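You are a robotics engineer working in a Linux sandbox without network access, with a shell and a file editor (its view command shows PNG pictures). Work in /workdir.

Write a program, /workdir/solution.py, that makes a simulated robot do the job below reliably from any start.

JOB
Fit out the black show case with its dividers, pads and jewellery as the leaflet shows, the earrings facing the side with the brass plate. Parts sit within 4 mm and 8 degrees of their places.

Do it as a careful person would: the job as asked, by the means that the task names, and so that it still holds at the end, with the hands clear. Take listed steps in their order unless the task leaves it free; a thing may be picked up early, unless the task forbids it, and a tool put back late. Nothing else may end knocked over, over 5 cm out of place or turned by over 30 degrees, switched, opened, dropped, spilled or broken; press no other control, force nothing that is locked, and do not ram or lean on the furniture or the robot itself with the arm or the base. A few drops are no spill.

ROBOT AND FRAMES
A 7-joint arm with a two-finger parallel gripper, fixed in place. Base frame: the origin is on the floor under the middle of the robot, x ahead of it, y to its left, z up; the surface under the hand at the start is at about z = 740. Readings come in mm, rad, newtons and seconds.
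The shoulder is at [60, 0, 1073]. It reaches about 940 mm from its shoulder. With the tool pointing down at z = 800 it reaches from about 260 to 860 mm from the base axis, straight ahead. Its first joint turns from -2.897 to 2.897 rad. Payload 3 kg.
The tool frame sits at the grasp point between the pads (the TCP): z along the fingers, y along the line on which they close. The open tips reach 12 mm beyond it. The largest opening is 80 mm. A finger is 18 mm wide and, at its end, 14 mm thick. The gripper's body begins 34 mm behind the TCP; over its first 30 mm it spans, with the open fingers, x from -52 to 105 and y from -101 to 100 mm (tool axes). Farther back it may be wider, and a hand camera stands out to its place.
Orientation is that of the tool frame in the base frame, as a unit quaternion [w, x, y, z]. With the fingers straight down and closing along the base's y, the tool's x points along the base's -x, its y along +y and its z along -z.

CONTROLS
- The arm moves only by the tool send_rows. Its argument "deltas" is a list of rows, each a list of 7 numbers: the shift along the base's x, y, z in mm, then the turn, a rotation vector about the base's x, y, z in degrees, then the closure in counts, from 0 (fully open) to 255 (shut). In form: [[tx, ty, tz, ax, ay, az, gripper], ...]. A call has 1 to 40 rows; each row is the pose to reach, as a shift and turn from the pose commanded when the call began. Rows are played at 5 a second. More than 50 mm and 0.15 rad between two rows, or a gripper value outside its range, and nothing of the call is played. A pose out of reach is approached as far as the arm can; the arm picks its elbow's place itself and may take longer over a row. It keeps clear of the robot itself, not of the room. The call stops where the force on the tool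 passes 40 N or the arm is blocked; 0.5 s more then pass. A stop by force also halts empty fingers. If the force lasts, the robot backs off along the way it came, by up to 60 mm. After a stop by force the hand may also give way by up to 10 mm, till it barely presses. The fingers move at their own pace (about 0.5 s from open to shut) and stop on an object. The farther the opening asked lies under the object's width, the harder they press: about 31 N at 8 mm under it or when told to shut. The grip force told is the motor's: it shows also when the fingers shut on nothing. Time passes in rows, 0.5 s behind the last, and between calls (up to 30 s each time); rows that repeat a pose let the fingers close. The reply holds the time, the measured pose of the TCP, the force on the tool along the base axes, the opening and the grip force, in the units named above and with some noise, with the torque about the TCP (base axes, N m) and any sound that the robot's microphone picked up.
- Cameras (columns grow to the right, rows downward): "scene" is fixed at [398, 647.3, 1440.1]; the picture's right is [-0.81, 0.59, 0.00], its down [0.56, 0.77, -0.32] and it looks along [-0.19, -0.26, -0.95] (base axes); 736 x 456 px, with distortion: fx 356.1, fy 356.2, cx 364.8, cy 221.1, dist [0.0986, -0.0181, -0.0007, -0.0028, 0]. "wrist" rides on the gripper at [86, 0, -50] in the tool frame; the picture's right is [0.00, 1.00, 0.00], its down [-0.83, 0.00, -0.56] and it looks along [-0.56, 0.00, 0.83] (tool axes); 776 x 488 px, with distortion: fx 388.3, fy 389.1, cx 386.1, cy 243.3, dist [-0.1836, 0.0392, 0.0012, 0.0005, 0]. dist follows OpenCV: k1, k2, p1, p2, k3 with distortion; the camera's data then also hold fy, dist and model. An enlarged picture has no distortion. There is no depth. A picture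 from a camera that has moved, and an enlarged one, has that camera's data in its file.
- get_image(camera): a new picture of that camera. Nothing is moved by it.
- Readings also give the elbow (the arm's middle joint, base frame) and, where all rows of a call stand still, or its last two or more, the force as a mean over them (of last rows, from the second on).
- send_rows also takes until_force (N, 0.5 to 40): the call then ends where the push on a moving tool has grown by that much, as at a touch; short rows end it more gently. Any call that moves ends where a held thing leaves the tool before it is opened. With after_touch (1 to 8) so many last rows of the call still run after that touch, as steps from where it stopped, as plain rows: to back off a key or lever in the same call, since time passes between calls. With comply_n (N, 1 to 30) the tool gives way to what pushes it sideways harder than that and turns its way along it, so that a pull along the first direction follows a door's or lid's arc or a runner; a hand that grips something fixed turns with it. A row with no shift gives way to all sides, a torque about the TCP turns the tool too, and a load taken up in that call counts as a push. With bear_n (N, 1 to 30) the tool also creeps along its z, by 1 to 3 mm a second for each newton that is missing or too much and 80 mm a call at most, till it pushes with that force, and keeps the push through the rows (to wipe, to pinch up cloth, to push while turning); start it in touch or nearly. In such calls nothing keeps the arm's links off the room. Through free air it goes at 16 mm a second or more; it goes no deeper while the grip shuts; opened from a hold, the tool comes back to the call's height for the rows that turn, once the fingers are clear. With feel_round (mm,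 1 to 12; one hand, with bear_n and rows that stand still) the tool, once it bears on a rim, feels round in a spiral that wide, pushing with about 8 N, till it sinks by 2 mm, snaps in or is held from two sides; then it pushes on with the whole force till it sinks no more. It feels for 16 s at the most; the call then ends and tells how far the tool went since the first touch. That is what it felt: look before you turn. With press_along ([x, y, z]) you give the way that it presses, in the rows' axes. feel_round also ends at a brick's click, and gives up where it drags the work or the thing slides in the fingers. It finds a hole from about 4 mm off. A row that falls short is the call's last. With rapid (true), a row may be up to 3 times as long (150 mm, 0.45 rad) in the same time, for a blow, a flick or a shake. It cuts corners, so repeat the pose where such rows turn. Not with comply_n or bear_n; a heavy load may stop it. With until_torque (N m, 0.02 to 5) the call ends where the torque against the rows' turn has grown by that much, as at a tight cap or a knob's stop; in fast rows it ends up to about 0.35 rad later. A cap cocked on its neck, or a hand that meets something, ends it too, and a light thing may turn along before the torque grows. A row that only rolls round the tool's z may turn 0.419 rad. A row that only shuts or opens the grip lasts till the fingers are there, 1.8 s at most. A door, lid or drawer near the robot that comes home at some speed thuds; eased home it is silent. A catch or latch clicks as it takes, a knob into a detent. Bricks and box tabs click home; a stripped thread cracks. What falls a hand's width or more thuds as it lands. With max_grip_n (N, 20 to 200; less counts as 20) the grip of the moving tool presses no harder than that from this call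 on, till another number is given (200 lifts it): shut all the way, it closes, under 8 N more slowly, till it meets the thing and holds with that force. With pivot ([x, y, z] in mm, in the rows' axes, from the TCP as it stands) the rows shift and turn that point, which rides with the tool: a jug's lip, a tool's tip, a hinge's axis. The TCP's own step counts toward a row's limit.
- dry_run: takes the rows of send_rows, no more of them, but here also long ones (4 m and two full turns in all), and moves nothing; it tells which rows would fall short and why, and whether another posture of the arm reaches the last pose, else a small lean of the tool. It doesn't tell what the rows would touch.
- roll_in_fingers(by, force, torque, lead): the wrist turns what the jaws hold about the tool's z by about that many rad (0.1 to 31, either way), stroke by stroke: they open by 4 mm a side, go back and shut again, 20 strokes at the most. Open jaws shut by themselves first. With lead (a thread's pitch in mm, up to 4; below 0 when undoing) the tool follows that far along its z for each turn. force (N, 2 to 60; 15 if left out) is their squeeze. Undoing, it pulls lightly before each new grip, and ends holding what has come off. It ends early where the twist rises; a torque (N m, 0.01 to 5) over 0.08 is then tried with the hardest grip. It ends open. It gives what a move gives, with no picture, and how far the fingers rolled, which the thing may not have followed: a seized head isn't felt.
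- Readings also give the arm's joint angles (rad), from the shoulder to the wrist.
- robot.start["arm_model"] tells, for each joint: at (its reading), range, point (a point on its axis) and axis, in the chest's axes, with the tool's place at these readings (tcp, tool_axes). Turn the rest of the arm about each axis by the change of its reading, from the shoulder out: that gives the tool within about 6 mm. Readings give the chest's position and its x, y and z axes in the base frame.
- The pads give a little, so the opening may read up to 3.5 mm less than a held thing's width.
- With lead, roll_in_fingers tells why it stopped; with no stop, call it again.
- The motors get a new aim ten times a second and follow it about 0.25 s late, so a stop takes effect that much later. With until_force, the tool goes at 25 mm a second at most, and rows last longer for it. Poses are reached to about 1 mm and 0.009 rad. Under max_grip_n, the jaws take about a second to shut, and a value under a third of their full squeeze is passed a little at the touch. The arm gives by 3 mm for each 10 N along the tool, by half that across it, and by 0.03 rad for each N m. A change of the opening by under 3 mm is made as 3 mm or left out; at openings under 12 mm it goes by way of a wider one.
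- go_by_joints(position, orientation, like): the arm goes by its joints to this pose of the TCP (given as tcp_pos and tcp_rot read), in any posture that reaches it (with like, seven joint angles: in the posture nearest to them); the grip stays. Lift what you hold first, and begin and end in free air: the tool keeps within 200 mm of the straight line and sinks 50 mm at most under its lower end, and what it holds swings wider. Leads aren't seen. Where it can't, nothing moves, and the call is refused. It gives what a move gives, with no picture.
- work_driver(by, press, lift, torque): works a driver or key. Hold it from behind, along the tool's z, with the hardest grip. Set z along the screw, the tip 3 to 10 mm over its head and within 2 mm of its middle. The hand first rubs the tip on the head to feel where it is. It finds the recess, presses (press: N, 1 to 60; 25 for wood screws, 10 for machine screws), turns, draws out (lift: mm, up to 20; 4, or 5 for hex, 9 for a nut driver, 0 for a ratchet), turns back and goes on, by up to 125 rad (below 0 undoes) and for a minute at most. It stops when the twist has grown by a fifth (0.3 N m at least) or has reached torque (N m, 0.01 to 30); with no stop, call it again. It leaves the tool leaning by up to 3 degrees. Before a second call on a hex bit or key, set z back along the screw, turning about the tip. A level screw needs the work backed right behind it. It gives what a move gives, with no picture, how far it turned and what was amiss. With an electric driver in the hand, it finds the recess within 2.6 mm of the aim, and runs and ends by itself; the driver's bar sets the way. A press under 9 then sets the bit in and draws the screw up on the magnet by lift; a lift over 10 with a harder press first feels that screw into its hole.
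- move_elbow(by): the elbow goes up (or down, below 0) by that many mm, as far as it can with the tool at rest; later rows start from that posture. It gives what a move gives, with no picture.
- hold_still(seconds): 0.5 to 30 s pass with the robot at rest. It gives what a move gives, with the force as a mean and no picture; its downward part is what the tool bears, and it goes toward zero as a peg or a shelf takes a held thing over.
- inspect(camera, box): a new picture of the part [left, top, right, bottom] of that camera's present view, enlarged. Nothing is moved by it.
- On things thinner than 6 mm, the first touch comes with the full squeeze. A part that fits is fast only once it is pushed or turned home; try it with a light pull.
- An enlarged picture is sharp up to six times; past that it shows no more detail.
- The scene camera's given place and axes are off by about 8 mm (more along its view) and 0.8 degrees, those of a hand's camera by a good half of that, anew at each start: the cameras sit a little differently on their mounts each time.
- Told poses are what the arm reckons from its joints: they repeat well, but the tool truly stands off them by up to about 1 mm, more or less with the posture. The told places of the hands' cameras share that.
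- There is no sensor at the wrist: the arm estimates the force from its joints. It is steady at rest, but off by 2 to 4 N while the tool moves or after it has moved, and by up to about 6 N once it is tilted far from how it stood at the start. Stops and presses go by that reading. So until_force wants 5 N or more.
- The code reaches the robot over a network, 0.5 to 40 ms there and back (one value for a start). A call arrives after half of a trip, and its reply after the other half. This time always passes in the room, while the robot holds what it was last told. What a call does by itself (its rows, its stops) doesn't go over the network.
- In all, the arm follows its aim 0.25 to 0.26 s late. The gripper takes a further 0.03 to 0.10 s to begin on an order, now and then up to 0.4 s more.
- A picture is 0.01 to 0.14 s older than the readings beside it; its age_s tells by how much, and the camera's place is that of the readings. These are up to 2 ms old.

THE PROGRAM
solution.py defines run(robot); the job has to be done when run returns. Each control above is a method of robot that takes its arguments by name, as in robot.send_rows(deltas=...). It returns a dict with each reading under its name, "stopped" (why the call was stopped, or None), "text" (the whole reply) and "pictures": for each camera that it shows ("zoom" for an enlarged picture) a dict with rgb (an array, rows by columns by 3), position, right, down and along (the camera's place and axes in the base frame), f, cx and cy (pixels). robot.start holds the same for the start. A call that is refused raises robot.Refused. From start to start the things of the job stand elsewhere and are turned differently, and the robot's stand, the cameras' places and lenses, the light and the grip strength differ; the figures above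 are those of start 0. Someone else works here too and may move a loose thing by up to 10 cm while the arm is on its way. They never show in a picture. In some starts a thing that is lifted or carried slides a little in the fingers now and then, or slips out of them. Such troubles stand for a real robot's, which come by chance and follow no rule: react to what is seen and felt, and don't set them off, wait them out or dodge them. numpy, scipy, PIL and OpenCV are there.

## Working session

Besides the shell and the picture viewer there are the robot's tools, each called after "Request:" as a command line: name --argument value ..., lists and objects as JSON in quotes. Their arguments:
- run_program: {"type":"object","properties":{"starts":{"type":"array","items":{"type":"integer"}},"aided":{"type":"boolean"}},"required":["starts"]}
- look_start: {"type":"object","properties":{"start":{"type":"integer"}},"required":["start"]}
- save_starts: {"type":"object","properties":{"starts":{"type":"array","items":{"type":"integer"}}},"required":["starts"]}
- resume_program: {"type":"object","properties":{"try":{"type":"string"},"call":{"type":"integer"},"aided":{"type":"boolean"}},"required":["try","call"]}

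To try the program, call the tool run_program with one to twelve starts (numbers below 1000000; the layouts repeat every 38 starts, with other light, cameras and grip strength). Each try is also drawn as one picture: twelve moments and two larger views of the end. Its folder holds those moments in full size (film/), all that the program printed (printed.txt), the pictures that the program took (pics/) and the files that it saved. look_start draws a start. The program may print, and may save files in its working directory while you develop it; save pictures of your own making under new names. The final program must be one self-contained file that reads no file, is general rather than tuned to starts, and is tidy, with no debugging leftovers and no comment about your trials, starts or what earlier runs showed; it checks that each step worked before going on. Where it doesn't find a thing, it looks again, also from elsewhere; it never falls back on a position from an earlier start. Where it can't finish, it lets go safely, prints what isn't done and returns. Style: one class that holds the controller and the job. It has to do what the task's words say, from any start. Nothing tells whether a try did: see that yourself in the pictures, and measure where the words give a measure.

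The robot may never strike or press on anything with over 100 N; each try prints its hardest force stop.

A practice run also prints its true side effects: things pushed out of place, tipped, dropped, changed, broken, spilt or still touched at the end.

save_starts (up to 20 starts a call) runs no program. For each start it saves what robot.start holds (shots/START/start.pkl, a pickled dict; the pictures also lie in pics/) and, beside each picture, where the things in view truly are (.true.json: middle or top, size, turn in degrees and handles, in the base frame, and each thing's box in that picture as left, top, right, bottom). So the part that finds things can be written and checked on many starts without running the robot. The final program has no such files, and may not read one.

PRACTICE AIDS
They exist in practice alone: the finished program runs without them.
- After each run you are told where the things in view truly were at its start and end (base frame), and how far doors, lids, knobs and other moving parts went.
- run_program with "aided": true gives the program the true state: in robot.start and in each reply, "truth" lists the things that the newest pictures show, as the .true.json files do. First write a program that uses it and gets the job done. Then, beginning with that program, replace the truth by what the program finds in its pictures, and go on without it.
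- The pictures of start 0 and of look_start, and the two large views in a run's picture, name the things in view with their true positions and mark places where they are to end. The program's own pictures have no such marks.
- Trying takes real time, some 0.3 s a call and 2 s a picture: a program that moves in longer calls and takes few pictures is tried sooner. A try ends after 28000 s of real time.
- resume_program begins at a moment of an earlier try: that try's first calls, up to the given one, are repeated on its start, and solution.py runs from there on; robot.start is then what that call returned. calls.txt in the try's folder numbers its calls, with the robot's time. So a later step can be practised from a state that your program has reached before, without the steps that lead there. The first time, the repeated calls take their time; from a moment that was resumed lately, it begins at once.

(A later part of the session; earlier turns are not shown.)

```bash
cd /workdir; cat src/e_job.py
```

```text
    # ------------------------------------------------------------ choosing a grip

    def stance(self, item):
        """The pose in which the jaws take a thing: they set a card or divider upright if it leans a little."""
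        return levelled(item.pose) if item.form.thin and tilt_of(item.pose) < 10 * DEG else item.pose

    def strain(self, pose):
        """What it costs the arm to work at a pose."""
        if not (self.in_reach(pose) and self.in_reach(shifted(pose, 70 * UP))):
            return np.inf
        lean, yaw = self.lean_and_yaw(pose)
        return ((np.linalg.norm(lean) / (16 * DEG)) ** 2 + max(0.0, self.arm_shape(pose)[0] - 685) ** 2 / 300
                + 0.1 * abs(yaw - heading(pose[:3, 3] - self.shoulder) - 0.5) ** 2)

    def squeeze(self, pose, opening, without):
        """What it costs that the hand comes near other things on its way down to a pose."""
        way = [backed_off(pose, height) for height in (0, 4, 22, 45)]
        fingers = finger_points(opening)
        floor, beside = self.room(way[:1], fingers, without), self.room(way[1:], fingers, without)
        body = self.room(way, HAND_BODY, without) if floor > 0.6 and beside > 1.5 else 0
        return max(0.0, 5.5 - beside) ** 2 / 3 + max(0.0, 16 - body) ** 2 / 25 if body > 6 else np.inf

    def plan(self, item, goals, step=None, along=(), ways=None):
        """The best grip that serves both where a thing is and at one of the goals.

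        With a step, the goals are its seat in the case. along names what moves with the thing.
        """
        known, refused, stance, queue = {}, set(), self.stance(item), []

        def key(pose):
            return (np.round(pose, 3) + 0.0).tobytes()

        def rated(rate, pose, *more):
            entry = rate.__name__, key(pose), more[:1]
            if entry not in known:
                known[entry] = rate(pose, *more)
            return known[entry]

        def widest(pose, span, plays, without):
            return min((rated(self.squeeze, pose, span + 2 * play, without) + rank / 2, span + 2 * play)
                       for rank, play in enumerate(plays))

        for grip, goal in product(ways or GRIPS[item.form.kind], goals):
            drop = max(step.drop, grip.drop) if step else 0.0
            take, put = stance @ grip.approach, shifted(goal, drop * UP) @ grip.pose
            cost = (grip.cost + rated(self.strain, take) + rated(self.strain, put) + 0.1 * (2 - take[:3, 0] @ put[:3, 0])
                    + 10 * sum(np.linalg.norm((take - pose)[:3, 3]) < 10 and abs(take[:3, 1] @ pose[:3, 1]) > 0.9
                               for pose in self.blocked))
            if cost < np.inf:
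                queue.append((cost, len(queue), SimpleNamespace(grip=grip, goal=goal, drop=drop, take=take, put=put,
                                                                opening=None, path=None)))
        heapify(queue)
        while queue and len(refused) < 20:
            cost, number, plan = heappop(queue)
            if key(plan.take) in refused or key(plan.put) in refused:
                continue
            if plan.opening is None:
                extra, plan.opening = widest(plan.take, plan.grip.span, (6, 3.5), [item])
                if extra < np.inf:
                    more, plan.release = widest(plan.put, plan.grip.span, (6, 2.5), [item, *along])
                    plan.cost = cost + extra + more
                    if plan.cost < np.inf:
                        heappush(queue, (plan.cost, number, plan))
                continue
            high_take, high_put = shifted(plan.take, 70 * UP), shifted(plan.put, 70 * UP)
            if self.reaches(high_take, plan.take, high_take, high_put, plan.put):
                return plan
            refused.add(key(plan.put if self.reaches(high_take, plan.take) else plan.take))
        return None

    # ------------------------------------------------------------ taking and putting

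    def take(self, item, plan, views):
        """Grips a thing that the views have just shown."""
        if plan.path:
            return self.scoop(item, plan)
        self.open_to(plan.opening)
        if not self.travel(backed_off(plan.take, 42)):
            return False
        near = self.look()
        if not (self.is_there(item, near) and self.refit(item, [*views, near], 1.5)):
            return False
        goal = self.stance(item) @ plan.grip.approach
        if not self.move(goal, 5, until_force=7) and np.linalg.norm((self.tool - goal)[:3, 3]) > 3:
            self.blocked.append(goal)
            self.let_go(plan.opening)
            self.take_stock()
            return False
        self.open_to(plan.grip.width - 9 if plan.grip.width > 21 else 0)
        return self.got_hold(item, plan)

    def got_hold(self, item, plan):
        """Notes the thing as held if the shut jaws have it, and backs off if not."""
        if not self.grips(plan):
            self.let_go(plan.opening)
            return False
        self.held, item.astray = item, False
        self.hold = self.gripped = inverse(plan.grip.pose)
        return True

    def grips(self, plan):
        """Whether the jaws stand as far apart as the thing is wide."""
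        return max(plan.grip.width - 5, 0.4) < self.opening < plan.grip.width + 3.5

    def is_there(self, item, view):
        spread = (1.5, 1.5, 1.5, 0.02, 0.02, 0.02)
        return fit_pose([view], item.form, item.pose, spread, (6, 4, 2), self.blockers(item))[1] > 0.4

    def let_go(self, opening):
        """Opens a little and backs off upwards."""
        if self.held:
            self.held.pose, self.held = self.tool @ self.hold, None
        self.open_to(opening)
        self.move(backed_off(self.aim, 45), 10)

    def divider_slide(self, view):
        """How far the held divider has slid along its length, going by where its colour ends."""
        pose, shifts = view.tool @ self.gripped, np.arange(-15, 15, 0.25)
        side = np.sign(carry(inverse(pose), view.camera[:3, 3])[0])
        colours = colours_at([view], carry(pose, np.outer(side * (self.held.form.half[0] + shifts), (1, 0, 0))))
        end = np.cumsum(np.r_[0, tint(colours * 2, "pale wood") - tint(colours, "black") - 0.1]).argmax()
        return side * shifts[end] if 8 < end < len(colours) - 8 and abs(shifts[end]) > 1.5 else 0.0

    def refit_held(self, view):
        """Measures how the thing sits in the fingers and tells whether it is still there."""
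        form = self.held.form
        if form.height == DIVIDER_HEIGHT:
            self.gripped = self.gripped @ flat(self.divider_slide(view), 0, 0)
        spin = 0.05 if form.turns == 4 else 0.01
        spreads = [(1.5, 0.6, 1.2, 0.012, 0.03, spin), (7, 1, 7, 0.02, 0.25, 4 * spin)]
        if form is CARD:
            # Seen edge-on, a card shows only where it hangs to the side.
            spreads = [(0.01, 0.6, 0.01, 0.02, 1e-4, spin)]
        fits = [best_fit([view], form, [view.tool @ self.gripped], spread, (8, 4, 2), (), view.tool, draws)
                for spread, draws in zip(spreads, (1000, 6000))]
        (pose, support), slid = fits[0], fits[-1]
        self.dev("held", support, slid[1], inverse(view.tool) @ pose @ inverse(self.gripped), inverse(view.tool) @ slid[0] @ inverse(self.gripped))
        if slid[1] > max(support + 0.05, 0.45):
            pose, support = slid
            self.gripped = inverse(view.tool) @ pose
        if support > 0.4:
            self.hold = inverse(view.tool) @ pose
        return support > 0.4

    def refit_base(self, view, step):
        """Measures what a part goes into or onto, and returns the pose of the part's seat."""
        case, height = self.refit_case(view), step.seat[2, 3] - CASE_FLOOR
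        if not height:
            return None if case is None else case @ step.seat
        pad = next(part for part in self.parts if part.seat is not None and part.form.half[0] == PAD_HALF
                   and np.hypot(*(part.seat - step.seat)[:2, 3]) < 10)
        pose, support = fit_pose([view], pad.form, pad.pose, (0.7, 0.7, 0.5, 0.003, 0.003, 0.01), (4, 3, 2),
                                 self.blockers(pad) + self.held_solids(view))
        self.dev("pad", support, (inverse(pad.pose) @ pose)[:3, 3])
        if support < 0.45 and case is None:
            return None
        return alike(pad.form, pose if support > 0.45 else pad.pose, self.case.pose) @ flat(0, 0, height)

    def line_up(self, step, spin):
        """Brings the held part to just above the mouth of its seat, measuring both together."""
        item, height, lags = self.held, step.mouth + step.sag + 4, [np.zeros(6)]
        corners = np.array([(x, y, 0) for x, y in product(*zip(-item.form.half, item.form.half))])
        if not self.travel(shifted(self.case.pose @ step.seat @ spin, (height + 32) * UP) @ inverse(self.hold)):
            return None
        for attempt in range(9):
            view = self.look()
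            if not self.refit_held(view):
                return None
            seat = self.refit_base(view, step)
            if seat is None:
                self.seek_case()
                return None
            now = view.tool @ self.hold
            wanted = shifted(levelled(seat @ spin), height * UP)
            if not item.form.turns:
                wanted = alike(item.form, wanted, now)
            miss = carry(wanted, corners) - carry(now, corners)
            self.dev("miss", (miss @ wanted[:3, :3])[[0, 3]])
            if np.abs(miss[:, :2]).max() < step.play + 0.04 * attempt and np.abs(miss[:, 2]).max() < 1.5:
                break
            # The joints stick: come in the same way each time, and allow for how far the arm lags.
            lag = inverse(view.tool) @ self.aim
            lags += [np.r_[lag[:3, 3], turn_vector(lag)]] * bool(attempt)
            aim = wanted @ inverse(self.hold) @ twist(np.mean(lags, 0))
            aside = pose_of(aim[:3, 3] + turn(UP * heading(aim[:3, 3])) @ (1.5, 2.5, 5), turn(UP * 0.03) @ aim[:3, :3])
            if not self.follow(self.between(self.aim, aside, 10) + [aside] + [shifted(aim, k * UP) for k in (3, 1.5, 0)]):
                return None
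        return seat

    def insert(self, step, plan, seat):
        """Lowers the lined-up part to its seat; where it catches, it is tried a little to each side."""
        def height():
            return (self.tool @ self.hold)[2, 3] - seat[2, 3]

        start, top, end = self.aim, height(), plan.drop or -2.0
        for tries, nudge in enumerate((None, None, (0.8, 0), (-0.8, 0), (0, 0.8), (0, -0.8), (0.8, 0.8), (-0.8, -0.8),
                      (0.8, -0.8), (-0.8, 0.8))):
            levels, line = [height()], shifted(start, seat[:3, :2] @ (nudge or (0, 0)))
            if nudge:
                self.follow([shifted(self.aim, 3 * UP), *[shifted(line, (levels[0] + 3 - top) * UP)] * 2])
                levels = [levels[0] + 2, levels[0] + 1]
            while levels[-1] > end:
                free = end + step.sag + 5 < levels[-1] < step.mouth - 3 and step.form is not SHORT
                levels.append(max(levels[-1] - (3 if free else 1.2), end))
            self.follow([shifted(line, (level - top) * UP) for level in levels], until_force=6)
            self.dev("insert", nudge, height(), self.force)
            if not self.grips(plan):
                return False
            if height() < plan.drop + step.sag + 3 + min(tries, 3):
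                return True
        self.move(start, 3)
        return False

    def put_in(self, step, plan):
        """Carries the held part to its seat and leaves it there."""
        spin = inverse(self.case.pose @ step.seat) @ plan.goal
        self.rise(14, 3)
        for _ in range(4):
            seat = self.line_up(step, spin) if self.grips(plan) else None
            if seat is not None and self.insert(step, plan, seat):
                self.let_go(plan.release)
                return True
        self.put_down(plan, plan.take)
        return False

    def put_down(self, plan, pose):
        """Sets the held thing down with the tool at a pose; one that has slipped out is lost."""
        item = self.held
        if self.grips(plan) and self.travel(shifted(pose, 25 * UP)):
            self.move(shifted(pose, -UP), 3, until_force=6)
        held = self.grips(plan)
        self.let_go(min(plan.opening, plan.release))
        if not held:
            item.astray = True
            self.lose(item)
        return held

    def check_seat(self, item, step):
        """Looks at a part that has been put in, from more sides while in doubt, and notes its seat."""
        form, views = item.form, []
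        seat = alike(form, step.seat, inverse(self.case.pose) @ item.pose)
        tips = np.minimum(2 / form.half[::-1], 0.05)
        for side in np.array([0, 30, -30]) * DEG:
            item.pose, item.seat = self.case.pose @ seat, seat
            view, item.seat = self.close_view(item, side), None
            if view is None or self.refit_case(view) is None and not self.seek_case():
                continue
            views, goal = [view, *views], self.case.pose @ seat
            (item.pose, support), off = (
                best_fit(views, form, [goal], (doubt, doubt, doubt, *tips, 0.02), (6, 4, 2), self.blockers(item))
                for doubt in (0.8, 3))
            if off[1] > support + 0.05:
                item.pose, support = off
            shift = np.linalg.norm(carry(item.pose, form.middle) - carry(goal, form.middle))
            angle = np.linalg.norm(turn_vector(inverse(goal) @ alike(form, item.pose, goal)))
            self.dev("seat", carry(inverse(goal), carry(item.pose, form.middle)) - form.middle, angle / DEG, support)
            if support > 0.5 and shift < 3.2 and angle < 7 * DEG:
                item.pose, item.seat, item.astray = goal, seat, False
                return True
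        item.astray = True
        return False

    # ------------------------------------------------------------ getting at awkward things

    def slide_card_holder(self, shifts):
        """Slides the card holder, with its cards, to the first that can be done of these shifts from its home."""
        holder = self.card_holder
        for _ in range(3):
            views = self.examine(holder)
            if views is None:
                return False
            home = holder.pose if self.holder_home is None else alike(CARD_HOLDER, self.holder_home, holder.pose)
            cards = [part for part in self.parts if part.form is CARD and part.seat is None and part.pose is not None]
            goals = [shifted(home, shift) for shift in shifts]
            plans = (self.plan(holder, [goal], along=cards) for goal in goals if self.is_clear(holder, goal, cards))
            plan = next(filter(None, plans), None)
            if plan is None:
                return False
            if self.take(holder, plan, views):
                self.holder_home, start = home, self.tool
                self.move(plan.put, 8, until_force=12)
                for card in cards:
< truncated lines 284-322 >
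... sides of its fingers can push up to the board's edge."""
        def cost(pose):
            return (self.strain(pose) + self.squeeze(pose, 50, [item])
                    + self.squeeze(shifted(pose, 16 * place[:3, 1]), 50, [item, self.board]))

        best = min((place @ pose_of((0, -31, 13.5), tool_axes(yaw)) for yaw in (np.pi / 2, -np.pi / 2)), key=cost)
        return best if cost(best) < np.inf else None

    def push_upright(self, item, place):
        """Pushes the foot of a divider that leans on the board's edge up to that edge."""
        start = self.pusher(item, place)
        self.open_to(50)
        if start is None or not self.travel(shifted(start, 25 * UP)):
            return False
        self.move(start, 3, until_force=6)
        self.move(shifted(self.aim, 20 * place[:3, 1]), 1.2, until_force=5)
        self.move(shifted(self.aim, -6 * place[:3, 1]), 2)
        self.rise(45)
        item.pose = place @ flat(0, -2, 0)
        return True

    def stand_up(self, item, views):
        """Takes a fallen divider one step towards standing, and tells whether there was a way.

        It is laid over the board's front edge, where it tips onto its foot, and then pushed upright.
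        """
        lie = inverse(self.front_edge(0)) @ item.pose
        if -22 < lie[1, 3] < 0 and lie[2, 3] < 5 and lie[1:3, 2].min() > 0.3 and abs(lie[0, 0]) > 0.97:
            return self.push_upright(item, self.front_edge(lie[0, 3]))
        if item.pose[2, 1] > 0:
            item.pose = item.pose @ flat(0, 0, 0, np.pi)
        for place in (self.front_edge(along * side) for along in range(80, 351, 30) for side in (1, -1)):
            goal = place @ flat(0, -4.5, BOARD_HEIGHT + 0.5) @ laid_flat(item.form)[1]
            if self.is_clear(item, goal, margin=4) and self.pusher(item, place) is not None:
                plan = self.plan(item, [goal], ways=GRIPS["fallen divider"])
                if plan is not None:
                    if self.relocate(item, plan, views):
                        item.pose = place @ pose_of((0, -14, 1.6), turn([-55 * DEG, 0, 0]))
                    return True
        return False

    def touch_down(self, pose):
        """Feels for the floor under the fingertips; returns how much higher than the pose they just clear it."""
        if not self.travel(shifted(pose, 25 * UP)):
            return None
        if self.move(shifted(pose, -3 * UP), 1.5, until_force=5):
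            return 0.0
        self.note(self.robot.hold_still(seconds=0.5))
        height = self.tool[2, 3] - pose[2, 3] + 0.5
        self.dev("touch", height)
        if height < 4:
            return height
        self.rise(45)
        return None

    def herd(self, item, start, goal, axis, span):
        """Steers a thing over its floor with the fingers round or behind it, and tells whether there was room.

        The hand goes from the level pose start to goal, its jaws a little more than span apart along that axis.
        """
        course, fingers, form = steering(start, goal, axis), finger_points(span + 2.5), item.form
        core = carry(item.pose, skin((8 - form.half[0], 0, 8), (form.half[0] - 8, 0, form.height - 8), 6))
        core[:, 2] = top = carry(item.pose, form.edges[:, :3])[:, 2].max()
        if self.room(course[::2], carry(inverse(start), core), [item, self.board]) < 0:
            return False
        wide = span + 12 if span else 0
        for grip in sorted(grips((90 * axis - 90, 90 * axis + 90), span, 0), key=lambda grip: grip.cost)[:10]:
            path = [pose @ grip.pose for pose in course]
            tips = np.vstack([carry(pose, fingers[fingers[:, 2] == 12]) for pose in path[::2]])
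            floor = floor_under(tips, self.solids([item], 1.0))
            path = [shifted(pose, (max(floor, self.table_z + 1) - start[2, 3]) * UP) for pose in path]
            if (floor < top - 1 and all(map(self.in_reach, path)) and self.room(path[::2], HAND_BODY, [item]) > 5
                    and self.room(path[::2], fingers, [item]) > 0.5
                    and self.room([path[0], shifted(path[0], 20 * UP)], finger_points(wide), [item]) > 0.5):
                self.open_to(wide)
                height = self.touch_down(path[0])
                if height is not None:
                    self.move(shifted(path[0], height * UP))
                    self.open_to(span + 2.5 if span else 0)
                    self.follow([shifted(pose, height * UP) for pose in path], until_force=8)
                    item.pose = shifted(self.aim @ inverse(path[0]) @ item.pose, -height * UP)
                    self.let_go(wide)
                return True
        return False

    def push_clear(self, item):
        """Pushes a divider that is too close to something along its length, away from the case."""
        lie = flat(*carry(item.pose, item.form.middle), heading(item.pose[:3, 0]))
        lies = sorted((lie, lie @ flat(0, 0, 0, np.pi)), key=lambda pose: pose[:3, 0] @ (self.case.pose - lie)[:3, 3])
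        starts = [pose @ flat(-item.form.half[0] - 19, 0, 0) for pose in lies]
        return any(self.herd(item, start, start @ flat(way, 0, 0), 0, 0) for start, way in product(starts, (90, 60, 35)))

    def scoop_path(self, item, stages):
        """The tool's poses through the stages of a scoop, with the jaw as flat as there is room for."""
        fingers, tilts = finger_points(79), []
        for slope, pose in stages:
            most = np.interp(slope, (0.5, SCOOPED), (50 * DEG, np.pi / 2 - SCOOPED))
            tilts.append(next((tilt for tilt in np.arange(most, 20 * DEG, -1.5 * DEG)
                               if self.room([pose(tilt)], fingers, [item]) > -0.3
                               and self.room([pose(tilt)], HAND_BODY, [item]) > 3.5), None))
            if tilts[-1] is None:
                return None
        places = np.arange(len(tilts))
        path = [pose(np.min(tilts + 4 * DEG * np.abs(places - k))) for k, (_, pose) in enumerate(stages)]
        return path if self.reaches(shifted(path[0], 25 * UP), *path[::3]) else None

    def plan_scoop(self, item, pose, goals, step=None, ways=GRIPS["card"]):
        """A plan to scoop up a card that lies at a pose, if one of its edges stands free."""
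        former, plan = item.pose, None
        for grip in ways[::len(LEANS)] if item.form is CARD else ():
            tool = pose @ grip.pose
            if plan is None and abs(tool[2, 0]) < 0.3 and -0.85 < tool[2, 2] < 0.05:
                stages, item.pose = scooping(pose, grip)
                path = self.scoop_path(item, stages)
                plan = path and self.plan(item, goals, step, ways=[grip])
        item.pose = former
        if plan is not None:
            plan.path = path
        return plan

    def scoop(self, item, plan):
        """Tips a lying card up with one jaw and then shuts the other onto it."""
        self.open_to(79)
        height = self.touch_down(plan.path[0])
        if height is None:
            return False
        self.follow([shifted(pose, height * UP) for pose in plan.path[:1] + plan.path])
        down = -np.sign(self.aim[2, 1]) * self.aim[:3, 1]
        for opening in range(70, 0, -9):
            self.open_to(opening if opening > 12 else 0, 4.5 * down)
        return self.got_hold(item, plan)

    def topple(self, item, views):
        """Lays a card that can only be had by a side or by its foot on its face, and tells whether there was a way."""
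        ways = GRIPS["turned card"]
        goals = [place @ pose_of(axes=turn([12 * DEG, 0, 0])) @ inverse(on_edge(quarters))
                 for place, quarters in product(self.free_places(item, 55), (1, 2, 3))]
        plan = self.plan(item, goals, ways=ways) or self.plan_scoop(item, item.pose, goals, ways=ways)
        if plan is not None and self.relocate(item, plan, views):
            self.lose(item)
        return plan is not None

    def lean_on_holder(self, item, views, step):
        """Carries a card that lies face up by its earrings to a corner of the divider holder and leans it there."""
        if not self.examine(self.divider_holder):
            return False
        holder, slope = self.divider_holder.pose, np.arcsin(DIVIDER_HOLDER.height / 40)
        leaning = pose_of((0, -40 * np.cos(slope), 1), turn([slope - np.pi / 2, 0, 0]))
        corners = [holder @ flat(0, 0, 0, k * np.pi / 2) @ flat(end * (half[0] - 1), -half[1], 0) @ leaning
                   for k, half in enumerate([DIVIDER_HOLDER.half, DIVIDER_HOLDER.half[::-1]] * 2) for end in (1, -1)]
        goals = [pose for pose in corners if self.plan_scoop(item, pose, self.goals(step), step)]
        plan = self.plan(item, goals, ways=GRIPS["earrings"])
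        if plan is not None:
            self.relocate(item, plan, views)
        return plan is not None

    def steer_card(self, item, step):
        """Steers a card that lies on its face until its top stands out over the board's front edge.

        One that is hemmed in, or lies face up, is steered out into the open.
        """
        lie = flat(*carry(item.pose, CARD.middle)[:2], self.table_z + BOARD_HEIGHT,
                   heading(item.pose[:3, 2]) - np.pi / 2)
        cages = (flat(0, 0, 0), 1, CARD.height), (flat(0, 0, 0), 0, 50), (flat(0, 18, 0), 0, 50)
        within = laid_flat(CARD)[1]
        for along in (330, 380, 280, -330) if item.pose[2, 1] > 0 else ():
            goal = self.front_edge(along) @ flat(0, 16, BOARD_HEIGHT + 3, np.pi)
            if (self.plan_scoop(item, goal @ within @ flat(0, 0, 0, np.pi), self.goals(step), step)
                    and any(self.herd(item, lie @ cage, goal @ cage, *more) for cage, *more in cages)):
                return True
        for way, yaw, (cage, axis, span) in product((90, -90, 140, -140), (0, 20, -20, 40, -40), cages):
            goal = lie @ cage @ flat(0, 0, 0, yaw * DEG) @ pose_of(way * np.eye(3)[axis])
            pose = goal @ inverse(cage) @ within
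            if (self.beyond_board(pose[:3, 3]) < -30 and self.is_clear(item, pose, margin=20)
                    and self.herd(item, lie @ cage, goal, axis, span)):
                return True
        return False

    def recover_card(self, item, views, step):
        """Takes a fallen card one step towards a place where it can be scooped up, and tells whether there was a way.

        It is never gripped edge to edge, which would buckle it.
        """
        if item.pose[2, 1] < -0.7 and self.lean_on_holder(item, views, step):
            return True
        points = carry(inverse(self.case.pose) @ item.pose, CARD.edges[:, :3])
        sunk = (np.abs(points) < (*CASE_INNER, CASE_HEIGHT - 3)).all(1).any()
        return abs(item.pose[2, 1]) > 0.7 and not sunk and self.steer_card(item, step) or self.topple(item, views)

    def make_accessible(self, item, views, step):
        """Does something about a part that no grip serves, and tells whether there was a way."""
        fallen = item.form.thin and tilt_of(item.pose) > 20 * DEG
        if item.form is CARD and fallen:
            return self.recover_card(item, views, step)
        if item.form is CARD:
            return self.slide_card_holder([-way * self.board.pose[:3, 1] for way in (140, 100, 60)])
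        if self.stand_up(item, views) if fallen else self.bring_nearer(item, views):
            return True
        return item.form.thin and item.astray and self.push_clear(item)

    # ------------------------------------------------------------ the job

    def choose(self, step):
        """The nearest of the loose parts that suit a step."""
        parts = [part for part in self.parts
                 if part.form is step.form and part.colour == step.colour and part.seat is None]
        return min(parts, key=lambda part: np.inf if part.pose is None
                   else np.hypot(*(part.pose[:3, 3] - self.shoulder)[:2]))

    def goals(self, step):
        count = step.form.turns or len(ALL_ROUND)
        return [self.case.pose @ step.seat @ flat(0, 0, 0, 2 * np.pi * k / count) for k in range(count)]

    def fit_part(self, step):
        """Gets a part into its seat, starting over whenever something goes wrong on the way."""
        item, stuck = self.choose(step), 0
        for attempt in range(16):
            views = self.examine(item) if stuck < 3 else None
            if views is None:
                break
            if np.linalg.norm((self.case.pose @ step.seat - item.pose)[:3, 3]) < 6 and self.check_seat(item, step):
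                return True
            goals = self.goals(step)
            plan = self.plan(item, goals, step) or self.plan_scoop(item, item.pose, goals, step)
            if plan is None or item.form is CARD and plan.cost > 6 and not (attempt or item.astray):
                stuck += not self.make_accessible(item, views, step)
            elif self.take(item, plan, views) and self.put_in(step, plan) and self.check_seat(item, step):
                return True
        return False

    def prepare(self):
        """Finds the case, its front and the things round it."""
        for _ in range(3):
            views = self.measure_case()
            if views:
                guess, self.leaflet.pose = self.leaflet.pose, None
                self.spot(views[1])
                self.leaflet.pose = guess if self.leaflet.pose is None else self.leaflet.pose
                if self.board.pose is not None and self.find_plate(views[0] + views[1]):
                    return True
        return False

    def seated(self, step):
        """The part that sits where a step wants it, if any."""
        return next((part for part in self.parts if part.form is step.form and part.seat is not None
                     and np.allclose(part.seat[:3, 3], step.seat[:3, 3])), None)

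    def fit_out(self, first=0):
        """Does the steps in their order until one fails, and then looks again at the parts that stand loose."""
        done = all(map(self.fit_part, STEPS[first:]))
        for step in STEPS if done else ():
            if step.form is CARD and not self.check_seat(self.seated(step), step):
                self.fit_part(step)
        if self.holder_home is not None and not self.slide_card_holder([np.zeros(3)]):
            print("Not done: the card holder is not back in its place.")

    def do_job(self):
        try:
            if self.prepare():
                self.fit_out()
            else:
                print("The show case, its brass plate or the board under it was not found.")
        except self.robot.Refused as refusal:
            print("The robot refused a call:", refusal)
        if self.held:
            self.rise(self.table_z - self.aim[2, 3], 3, until_force=6)
            self.let_go(min(self.opening + 10, 80))
        self.retreat()
        for step in STEPS:
            if self.seated(step) is None:
                print(f"Not done: the {thing(step.form, step.colour).name} at {step.seat[:2, 3]} mm in the case.")


def run(robot):
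    ShowCaseFitter(robot).do_job()
```

```bash
cd /workdir; sed -n 280,326p src/e_job.py
```

```text
            if self.take(holder, plan, views):
                self.holder_home, start = home, self.tool
                self.move(plan.put, 8, until_force=12)
                for card in cards:
                    card.pose = self.tool @ inverse(start) @ card.pose
                self.let_go(plan.opening)
                if np.linalg.norm((holder.pose - plan.goal)[:2, 3]) < 8:
                    return self.examine(holder) is not None
        return False

    def is_clear(self, item, pose, along=(), margin=8):
        """Whether a thing has room to stand at a pose."""
        points = carry(pose, skin((*-item.form.half, 4), (*item.form.half, item.form.height), 8))
        return gap(points, self.solids([item, self.board, *along])) > margin

    def free_places(self, item, margin=8):
        """Poses on the near part of the board at which a thing has room to stand."""
        places = [self.board.pose @ flat(x, y, BOARD_HEIGHT) for x, y in product((-260, -150, 150, 260), (-90, 0))]
        return [place @ flat(0, 0, 0, yaw * DEG) for place in places if self.is_clear(item, place, margin=margin)
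                for yaw in range(0, 360, 90)]

    def bring_nearer(self, item, views):
        """Moves a part to an easier place, and tells whether there was a way."""
        plan = self.plan(item, self.free_places(item))
        if plan is not None:
            self.relocate(item, plan, views)
        return plan is not None

    def relocate(self, item, plan, views):
        """Carries a thing to a place outside the case."""
        astray = item.astray
        if not self.take(item, plan, views):
            return False
        self.rise(14, 3)
        item.astray = astray
        return self.put_down(plan, plan.put)

    def front_edge(self, along):
        """A place at the foot of the board's front edge; its y points to the board."""
        return self.board.pose @ flat(along, -BOARD.half[1], 0)

    def pusher(self, item, place):
        """The tool's pose on the table from which the sides of its fingers can push up to the board's edge."""
        def cost(pose):
            return (self.strain(pose) + self.squeeze(pose, 50, [item])
                    + self.squeeze(shifted(pose, 16 * place[:3, 1]), 50, [item, self.board]))
```

```bash
cd /workdir; cat src/d_find.py
```

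```text
    # ------------------------------------------------------------ finding things

    def set_case(self, pose):
        self.case.pose = flat(*pose[:2, 3], self.table_z + BOARD_HEIGHT, heading(pose[:3, 0]))
        for part in self.parts:
            if part.seat is not None:
                part.pose = self.case.pose @ part.seat

    def sweep_for_case(self):
        """Looks along the table until the case shows clearly."""
        first, best = np.clip(self.facing, -0.2, 0.8), (None, 0.0)
        for side in first + np.array([0, -0.8, 0.8, -1.6, 1.6]):
            target = turn(UP * side) @ (560, 0, TABLE_Z + 30)
            view = self.view_of(target, 470, [side], (25, 32, 40))
            if view is not None:
                best = max(best, find_case(view), key=lambda fit: fit[1])
                if best[1] > 0.75:
                    break
        return levelled(best[0]) if best[1] > 0.55 else None

    def measure_case(self):
        """Finds the case and the camera's true place on the hand. Returns the pictures it took."""
        case = self.sweep_for_case()
        if case is None:
            return None
        outward = heading(case[:3, 3] - self.shoulder)
        skew = wrapped(heading(case[:3, 0]) - outward, np.pi / 2)
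        self.facing, self.middle = outward + (skew if abs(skew) < 25 * DEG else 0), case[:3, 3]
        # Until it is found, the leaflet is taken to stand close behind the case.
        self.leaflet.pose = flat(*case[:2, 3], TABLE_Z, self.facing - np.pi / 2) @ flat(0, 225, 0)
        near = [self.view_of(carry(case, (0, 0, CASE_HEIGHT)), 250, self.facing + np.array(yaws) * DEG, slants)
                for yaws, slants in (((-90, -75, -60), (25, 34)), ((0,), (48, 54, 60)),
                                     ((90, 75), (25, 34)), ((170, 150, 130), (15, 5, 0)))]
        near, overhead = [view for view in near if view is not None], self.survey(SURVEY)
        if len(near) < 2 or len(overhead) < 2:
            return None
        sightings = [find_case(view, [case])[0] for view in (*near, overhead[0])]
        mount, case, support = calibrate(near + overhead, sightings, self.told_mount)
        if support < 0.7:
            return None
        self.mount, self.case.pose, self.table_z = mount, case, case[2, 3] - BOARD_HEIGHT
        for view in near + overhead:
            view.camera = view.tool @ mount
        self.balance_colours(near, overhead)
        return near, overhead

    def balance_colours(self, near, overhead):
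        """Takes the light's cast out of the pictures, going by the cloth round the case."""
        around = [(x, y, 0) for x, y in product(range(-400, 401, 10), range(-200, 201, 10))]
        colours = colours_at(overhead, carry(self.case.pose, around), self.solids())
        match = tint(colours, "cloth")
        gain = np.float32(CLOTH / np.median(colours[match >= match.max() / 2], 0))
        self.gain = self.gain * gain
        for view in near + overhead:
            view.image = view.image * gain

    def find_plate(self, views):
        """Turns the case's axes so that the brass plate is at -y."""
        plate = np.array([(x, -CASE_OUTER[1] - 0.6, z) for x, z in product(range(-20, 21, 4), (12, 15, 18))])
        sides = [self.case.pose, self.case.pose @ flat(0, 0, 0, np.pi)]
        for more in (None, *sides):
            if more is not None:
                yaws = heading(more[:3, 1]) + np.array([0, 25, -25, 50, -50]) * DEG
                view = self.view_of(carry(more, (0, -CASE_OUTER[1], 24)), 150, yaws, (45, 35, 25, 15))
                views = [] if view is None else [view]
            for side in sides:
                facing = [view for view in views if unit(carry(inverse(side), view.camera[:3, 3]) - plate[0])[1] < -0.2]
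                colours = colours_at(facing, carry(side, plate), self.solids())
                if len(colours) > 10 and np.median(tint(colours, "brass")) > 0.5:
                    self.case.pose = side
                    return True
        return False

    def survey(self, places):
        """Pictures from above these places, given from where the case first stood."""
        frame = flat(*self.middle, self.facing - np.pi / 2)
        views = [self.view_of(carry(frame, (x, y, 0)), 400, [self.facing], range(22, 60, 4), self.things)
                 for x, y in places]
        return [view for view in views if view is not None]

    def spot(self, views):
        """Seeks all the missing things in the pictures, the large ones first and strays last."""
        finders = {"board": self.find_board, "leaflet": self.find_leaflet, "long": self.find_divider,
                   "short": self.find_divider, "card": self.find_card}
        missing = [item for item in self.things if item.pose is None and item is not self.held]
        for item in sorted(missing, key=lambda item: (item.astray, {"bangle": 1, "ring": 2}.get(item.form.kind, 0))):
            if views and (item is self.board or self.board.pose is not None):
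                item.pose = finders.get(item.form.kind, self.find_loose)(item, views)
                if item.astray and item.form.thin:
                    item.pose = self.find_loose(item, views)

    def blockers(self, item):
        return self.solids([item, self.board], 0.3)

    def find_board(self, item, views):
        places = [place for view in views
                  for place in search(view, BOARD, self.table_z, item.colour, 1, self.blockers(item))]
        pose, support = best_fit(views, BOARD, [pose for _, pose in places], (8, 8, 0.3, 0.001, 0.001, 0.02),
                                 (8, 4, 2), self.blockers(item), draws=500)
        return alike(BOARD, pose, flat(0, 0, 0, self.facing - np.pi / 2)) if support > 0.42 else None

    def find_leaflet(self, item, views):
        pose = self.board.pose @ flat(0, BOARD.half[1] + 140, 0)
        for spread, reaches in (((90, 50, 0.5, 0.001, 0.001, 0.3), (32, 16, 8, 4, 2)),
                                ((20, 12, 1, 0.005, 0.001, 0.05), (12, 8, 4, 2))):
            pose, support = best_fit(views, LEAFLET, [pose], spread, reaches, self.blockers(item), draws=4000)
        return pose if support > 0.45 else None

    def find_divider(self, item, views):
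        if self.divider_holder.pose is None:
            return None
        slots = [self.divider_holder.pose @ flat(0, y, 5) for y in (-35, 0, 35)]
        slots = [slot for slot in slots if self.is_free(item, slot)]
        if not slots:
            return None
        pose, support = best_fit(views, item.form, slots, (15, 3, 1, 0.02, 0.003, 0.03), (6, 4, 2),
                                 self.blockers(item), draws=800)
        return pose if support > 0.45 and self.coloured(item, pose, views) else None

    def along_slot(self, item, views, slot, heights):
        """The pose along a slot at which a card would show most of its colour at these heights."""
        points = np.array([(x, 0, z) for x, z in product(range(-22, 23, 4), heights)])
        poses = [slot @ pose_of((x, 0, 0), turn([lean, 0, 0]))
                 for x, lean in product(range(-110, 111, 4), (0.09, -0.09))]
        return max(poses, key=lambda pose: tint(colours_at(views, carry(pose, points)), item.colour).sum())

    def find_card(self, item, views):
        if self.card_holder.pose is None:
            return None
        slot = alike(CARD_HOLDER, self.card_holder.pose, self.board.pose) @ flat(0, 0, 4)
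        pose, support = best_fit(views, CARD, [self.along_slot(item, views, slot, (52, 56, 60))],
                                 (4, 1, 1, 0.08, 0.01, 0.02), (6, 4, 2), self.blockers(item))
        if support < 0.4 or not self.coloured(item, pose, views):
            return None
        # Earrings on the side in view hide much of the card's own colour.
        body = carry(pose, list(product(np.linspace(-17.6, 17.6, 12), [0], (22, 30, 38))))
        colours = colours_at(views, body, self.blockers(item))
        bare = len(colours) > 10 and tint(colours, item.colour).mean() > 0.85
        front_in_view = carry(inverse(pose), views[0].camera[:3, 3])[1] < 0
        return pose @ flat(0, 0, 0, np.pi if bare == front_in_view else 0)

    def likely_places(self, item, views):
        """Poses near which a thing may be, the most likely first; a stray may lie higher up, or flat."""
        ways = [(item.form, np.eye(4), BOARD_HEIGHT)]
        if item.astray:
            form, within = laid_flat(item.form) if item.form.thin else ways[0][:2]
            ways += [(form, within, BOARD_HEIGHT + floor) for floor in (0, 14, 30)[not item.form.thin:]]
        colour, places = item.colour if item.form.turns else None, []
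        for view, (form, within, floor) in product(views, ways):
            key = form.kind, colour, floor
            if key not in view.places:
                view.places[key] = search(view, form, self.table_z + floor, colour, 6, self.blockers(item))
            places += [(score - 0.4 * (form is CARD), pose @ within) for score, pose in view.places[key]]
        first = [] if item.pose is None else [item.pose]
        if item.form is CARD:
            slots = [self.case.pose @ STEPS[-3].seat, *[self.card_holder.pose] * (self.card_holder.pose is not None)]
            first += [self.along_slot(item, views, slot, (36, 42, 48, 54)) for slot in slots]
        return first + [pose for _, pose in sorted(places, key=lambda place: -place[0])]

    def find_loose(self, item, views):
        """Tries the most likely places of a thing on the board or near it."""
        doubt, tried, best = 15 if item.form is CARD_HOLDER else 8 if item.astray else 5, [], (None, 0.35)
        for pose in self.likely_places(item, views):
            middle = carry(pose, item.form.middle)
            if len(tried) == 5 + 7 * item.astray or best[1] > (0.85 if item.form.thin else 0.6):
                break
            if (self.beyond_board(middle) < 160 and self.is_free(item, pose)
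                    and all(np.linalg.norm(middle - other) > 10 for other in tried)):
                tried.append(middle)
                pose, support = max((self.settle(item, start, views, doubt) for start in mistakable(item.form, pose)),
                                    key=lambda fit: fit[1])
                if support > best[1] and self.is_free(item, pose) and self.coloured(item, pose, views):
                    best = pose, support
        return best[0]

    def beyond_board(self, point):
        return (np.abs(carry(inverse(self.board.pose), point)[:2]) - BOARD.half).max()

    def is_free(self, item, pose):
        """Whether a thing could be there: beside the others or, if it is a stray, on top of them."""
        middle = carry(pose, item.form.middle)
        others = [other for other in (self.case, self.leaflet, self.card_holder, *self.parts)
                  if other is not item and other.pose is not None]
        if item.astray:
            return gap(middle[None], self.solids([item, self.board])) > -1 and all(
                np.linalg.norm(middle - carry(other.pose, other.form.middle)) > 8
                for other in others if other.form is item.form)
        return all((np.abs(carry(inverse(other.pose), middle) - other.form.middle)
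                    > (*other.form.half + 3, other.form.height / 2 + 30)).any() for other in others)

    def coloured(self, item, pose, views):
        """Whether the pictures show the thing's own colour there."""
        form = item.form
        if form is CARD:
            points = np.array([(x, 0, z) for x, z in product(range(-20, 21, 4), (53, 59))])
        elif form.turns:
            lying = form.thin and tilt_of(pose) > 30 * DEG
            points = form.outline[:, :3] * (*np.maximum(1 - 5 / form.half, 0), 0.5 if lying else 1)
        else:
            rim, bore = np.split(form.outline[:, :3], 2)
            points = np.vstack([(rim + bore) / 2, bore - 3 * UP])
        colours = colours_at(views, carry(pose, points), self.blockers(item))
        if len(colours) < 5:
            return False
        if form.turns:
            return tint(colours, item.colour).mean() > 0.3
        return item.colour == max(("gold", "silver"), key=lambda metal: tint(colours, metal).mean())

    def resting(self, item, pose):
        """The ways a thing may lie near a pose: on the board, on the table, aslant on the step between
        the two or, if it is a stray, on top of something."""
        form, board = item.form, self.board.pose
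        middle, yaw = carry(pose, form.middle), heading(pose[:3, 0])
        local = carry(inverse(board), middle)[:2]
        axis = (np.abs(local) - BOARD.half).argmax()
        beyond, outward = abs(local[axis]) - BOARD.half[axis], board[:3, axis] * np.sign(local[axis])
        radius = np.abs(outward @ turn(UP * yaw))[:2] @ form.half if form.turns else form.half[0]
        ways = [(BOARD_HEIGHT, 0.0)] * int(beyond < 8) + [(0.0, 0.0)] * int(beyond > radius - 8)
        if -8 < beyond < radius + 10:
            ways += [(BOARD_HEIGHT / k, np.arcsin(BOARD_HEIGHT / (k * radius))) for k in (1.25, 1.7)]
        if item.astray:
            under = floor_under(carry(pose, 0.8 * form.outline[:, :3]), self.solids([item, self.board]))
            ways += [(under - self.table_z, 0.0)] * int(under > self.table_z)
        poses = []
        for height, slope in ways:
            axes = turn(np.cross(UP, outward) * slope) @ turn(UP * yaw)
            poses.append(pose_of((*(middle - axes @ form.middle)[:2], self.table_z + height), axes))
        return poses

    def lying(self, item, pose):
        """The pose near this one in which a divider or card lies flat on what is under its middle."""
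        form, side = item.form, np.sign(pose[2, 1])
        axes, middle = turn(swing(pose[:3, 1], side * UP)) @ pose[:3, :3], carry(pose, form.middle)
        core = carry(pose, form.middle + 0.5 * (form.edges[:, :3] - form.middle))
        floor = max(self.table_z, floor_under(core, self.solids([item])))
        earrings = 3 * (form is CARD and side > 0)
        return pose_of((*middle[:2], floor + earrings + form.half[1]) - axes @ form.middle, axes)

    def settle(self, item, pose, views, doubt):
        """Fits a thing that lies within about doubt of a pose; the plainer way to lie is preferred."""
        form, blockers, fits = item.form, self.blockers(item), []

        def attempt(start, spread, draws, favour):
            fit, support = best_fit(views, form, [start], spread, (8, 4, 2), blockers, draws=draws)
            shown, whole = (sum(len(visible_edges(view, form, fit, solids)) for view in views)
                            for solids in (blockers, ()))
            fits.append((fit, support * min(1, shown / (0.4 * whole + 1)) + favour))

        if item.astray:
            levers = np.maximum(np.roll((*form.half, form.height / 2), 1), np.roll((*form.half, form.height / 2), 2))
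            sways = np.minimum(1.5 * doubt / levers, 0.45) * (1, 1, 1 if form.turns else 1e-3)
            attempt(pose, (doubt, doubt, doubt, *sways), int(2500 * doubt), -0.05)
            pose = fits[0][0] if fits[0][1] > 0.45 else pose
        if form.thin:
            attempt(pose, (doubt, doubt / 2, 1, 0.05, 0.005, doubt / 2 / form.half[0]), 2000, 0.0)
        if form.thin and abs(pose[2, 1]) > 0.9:
            attempt(self.lying(item, pose), (doubt, 1.5 if form is CARD else 0.5, doubt, 0.004, 0.08, 0.004), 3000, 0.03)
        for start in [] if form.thin else self.resting(item, pose):
            spin, sway = min(doubt, 4) / form.half.max() if form.turns else 1e-3, 0.3 * tilt_of(start)
            if sway < 0.004:
                attempt(start, (doubt, doubt, 0.5, 0.004, 0.004, spin), 1000, 0.03)
            else:
                attempt(start, (doubt, doubt, 2, sway, sway, spin), 3000, 0.0)
        return max(fits, key=lambda fit: fit[1])

    def take_stock(self):
        """Finds the loose things anew; what doesn't show stays where it was thought to be."""
        views = self.survey(SURVEY)
        loose = [item for item in self.things[3:] if item.seat is None and item is not self.held]
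        former = [item.pose for item in loose]
        for item in loose:
            item.pose = None
        self.spot(views)
        for item, pose in zip(loose, former):
            if item.pose is None and pose is not None and self.is_free(item, pose):
                item.pose = pose

    def look_round(self, point):
        """Seeks what is missing in pictures of a point from three sides."""
        target = (*point[:2], self.table_z + 20)
        views = [self.view_of(target, 330, self.facing + np.array(yaws) * DEG, slants, self.things)
                 for yaws, slants in (((170, 140), (20, 10, 0)), ((50, 70, 30, 90), range(22, 60, 6)),
                                      ((-40, -20, -60), range(22, 60, 6)))]
        self.spot([view for view in views[::-1] if view is not None])

    def lose(self, item):
        """Forgets where a thing is; if a divider or card has gone from its holder, that is in doubt too."""
        if item.pose is not None:
            item.last = carry(item.pose, item.form.middle)
        for holder, forms in ((self.divider_holder, (LONG, SHORT)), (self.card_holder, (CARD,))):
            if item is holder or not item.astray and any(item.form is form for form in forms):
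                for other in self.things:
                    if other is holder or other.seat is None and any(other.form is form for form in forms):
                        other.pose = None
        item.pose, item.seat, item.astray = None, None, item is not self.card_holder

    def close_view(self, item, side=0.0):
        """A picture of a thing from near by; dividers and cards are seen from their sides."""
        form = item.form
        yaws = self.facing + np.array([0, -30, 30, -60, 60, 90]) * DEG
        standing = form.thin and abs(item.pose[2, 1]) < 0.7
        slants = (46, 54, 62, 38, 30) if standing else (30, 38, 46, 54, 62, 20, 10)
        if form.thin:
            skew = wrapped(heading(item.pose[:3, 1 if standing else 2]) - self.facing, np.pi)
            yaws = self.facing + skew + np.array([0, -25, 25, 180, -50, 50]) * DEG
        return self.view_of(carry(item.pose, form.middle), 150 + 1.1 * form.half.max(), yaws + side, slants,
                            [item] if item.seat is None and not item.astray else self.things)

    def refit(self, item, views, doubt):
        """Measures a thing anew and tells whether it is still about where it was."""
        pose, support = self.settle(item, item.pose, views, doubt)
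        if support < 0.45 or not self.coloured(item, pose, views[:1]):
            return False
        item.pose = pose
        return True

    def right_way_up(self, item, views):
        """Turns a divider's pose over if the pictures show its notches on the other side."""
        def contrast(pose):
            sights = [[colours_at([view], carry(pose, np.add([point], (x, 0, 0)))) for x in (0, -7, 7)]
                      for view, point in product(views, NOTCHES[item.form.kind])]
            return sum(np.linalg.norm(notch - (left + right) / 2) for notch, left, right in sights
                       if len(notch) and len(left) and len(right)) * (2 + pose[2, 2])

        item.pose = max(item.pose, item.pose @ upended(item.form), key=contrast)

    def right_way_round(self, item, views):
        """Turns a card's pose the way its earrings show; one on its face has toppled towards the robot."""
        def hues(view, pose, y, heights):
            points = carry(pose, list(product((-12.5, 12.5), [y], heights)))
            return np.diff(np.log(colours_at([view], points, self.blockers(item)) + 0.02))

        def likelihood(pose):
            score = 8 * (pose[2, 2] > 0.7) - 0.4 * pose[:3, 2] @ self.board.pose[:3, 1]
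            for view in views:
                front = -np.sign(carry(inverse(pose), view.camera[:3, 3])[1])
                own, marks = hues(view, pose, 0, (6, 9, 56, 59)), hues(view, pose, -2.5 * front, (27, 35, 45, 48))
                if len(own):
                    score += front * np.sum((np.linalg.norm(marks - np.median(own, 0), axis=1) > 0.15) - 0.3)
            return score

        item.pose = max((pose @ flat(0, 0, 0, yaw) for pose in (item.pose, item.pose @ upended(CARD))
                         for yaw in (0, np.pi)), key=likelihood)

    def examine(self, item):
        """Measures a thing from near by, a stray from both sides, and returns the pictures.

        If it has gone, it is sought where it last was, then all over the board, then round the board.
        """
        for search_for_it in (lambda: None, lambda: item.last is None or self.look_round(item.last),
                              self.take_stock, lambda: self.spot(self.survey(WIDER_SURVEY)), self.take_stock):
            search_for_it()
            if item.pose is not None:
                views = [self.close_view(item, side) for side in (135 * DEG, 0)[not item.astray:]]
                views = [view for view in views[::-1] if view is not None]
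                if not views:
                    self.retreat()
                elif self.refit(item, views, 7 if item.astray else 4):
                    if item.astray and item.form.thin:
                        (self.right_way_round if item.form is CARD else self.right_way_up)(item, views)
                    return views
            self.lose(item)
        return None

    def held_solids(self, view):
        return [placed(solid, view.tool @ self.hold, 1.0) for solid in self.held.form.solids] if self.held else []

    def refit_case(self, view):
        """Measures the case, with the dividers that are in it, and returns its pose as this view shows it."""
        dividers = [part for part in self.parts if part.seat is not None and part.form.height == DIVIDER_HEIGHT]
        form = joined(CASE, [(part.form, part.seat) for part in dividers])
        blockers = self.solids([self.case, self.board, *dividers], 0.3) + self.held_solids(view)
        (pose, support), moved = (
            best_fit([view], form, [self.case.pose], (doubt, doubt, 0.3, 0.002, 0.002, doubt / 150),
                     (4 + doubt, 4, 2), blockers, draws=400 * doubt) for doubt in (1, 4))
        if moved[1] > support + 0.05:
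            pose, support = moved
        if support < 0.55:
            return None
        self.set_case(pose)
        return pose

    def seek_case(self):
        """Finds the case again after it has been moved."""
        for shift in (0, -150, 150):
            target = carry(self.case.pose, (shift, 0, CASE_HEIGHT))
            view = self.view_of(target, 400, [self.facing], range(22, 60, 4), self.things)
            if view is not None:
                pose, support = find_case(view, [self.case.pose], self.held_solids(view))
                if support > 0.5:
                    self.set_case(alike(CASE, pose, self.case.pose))
                    return self.refit_case(view) is not None
        return False
```

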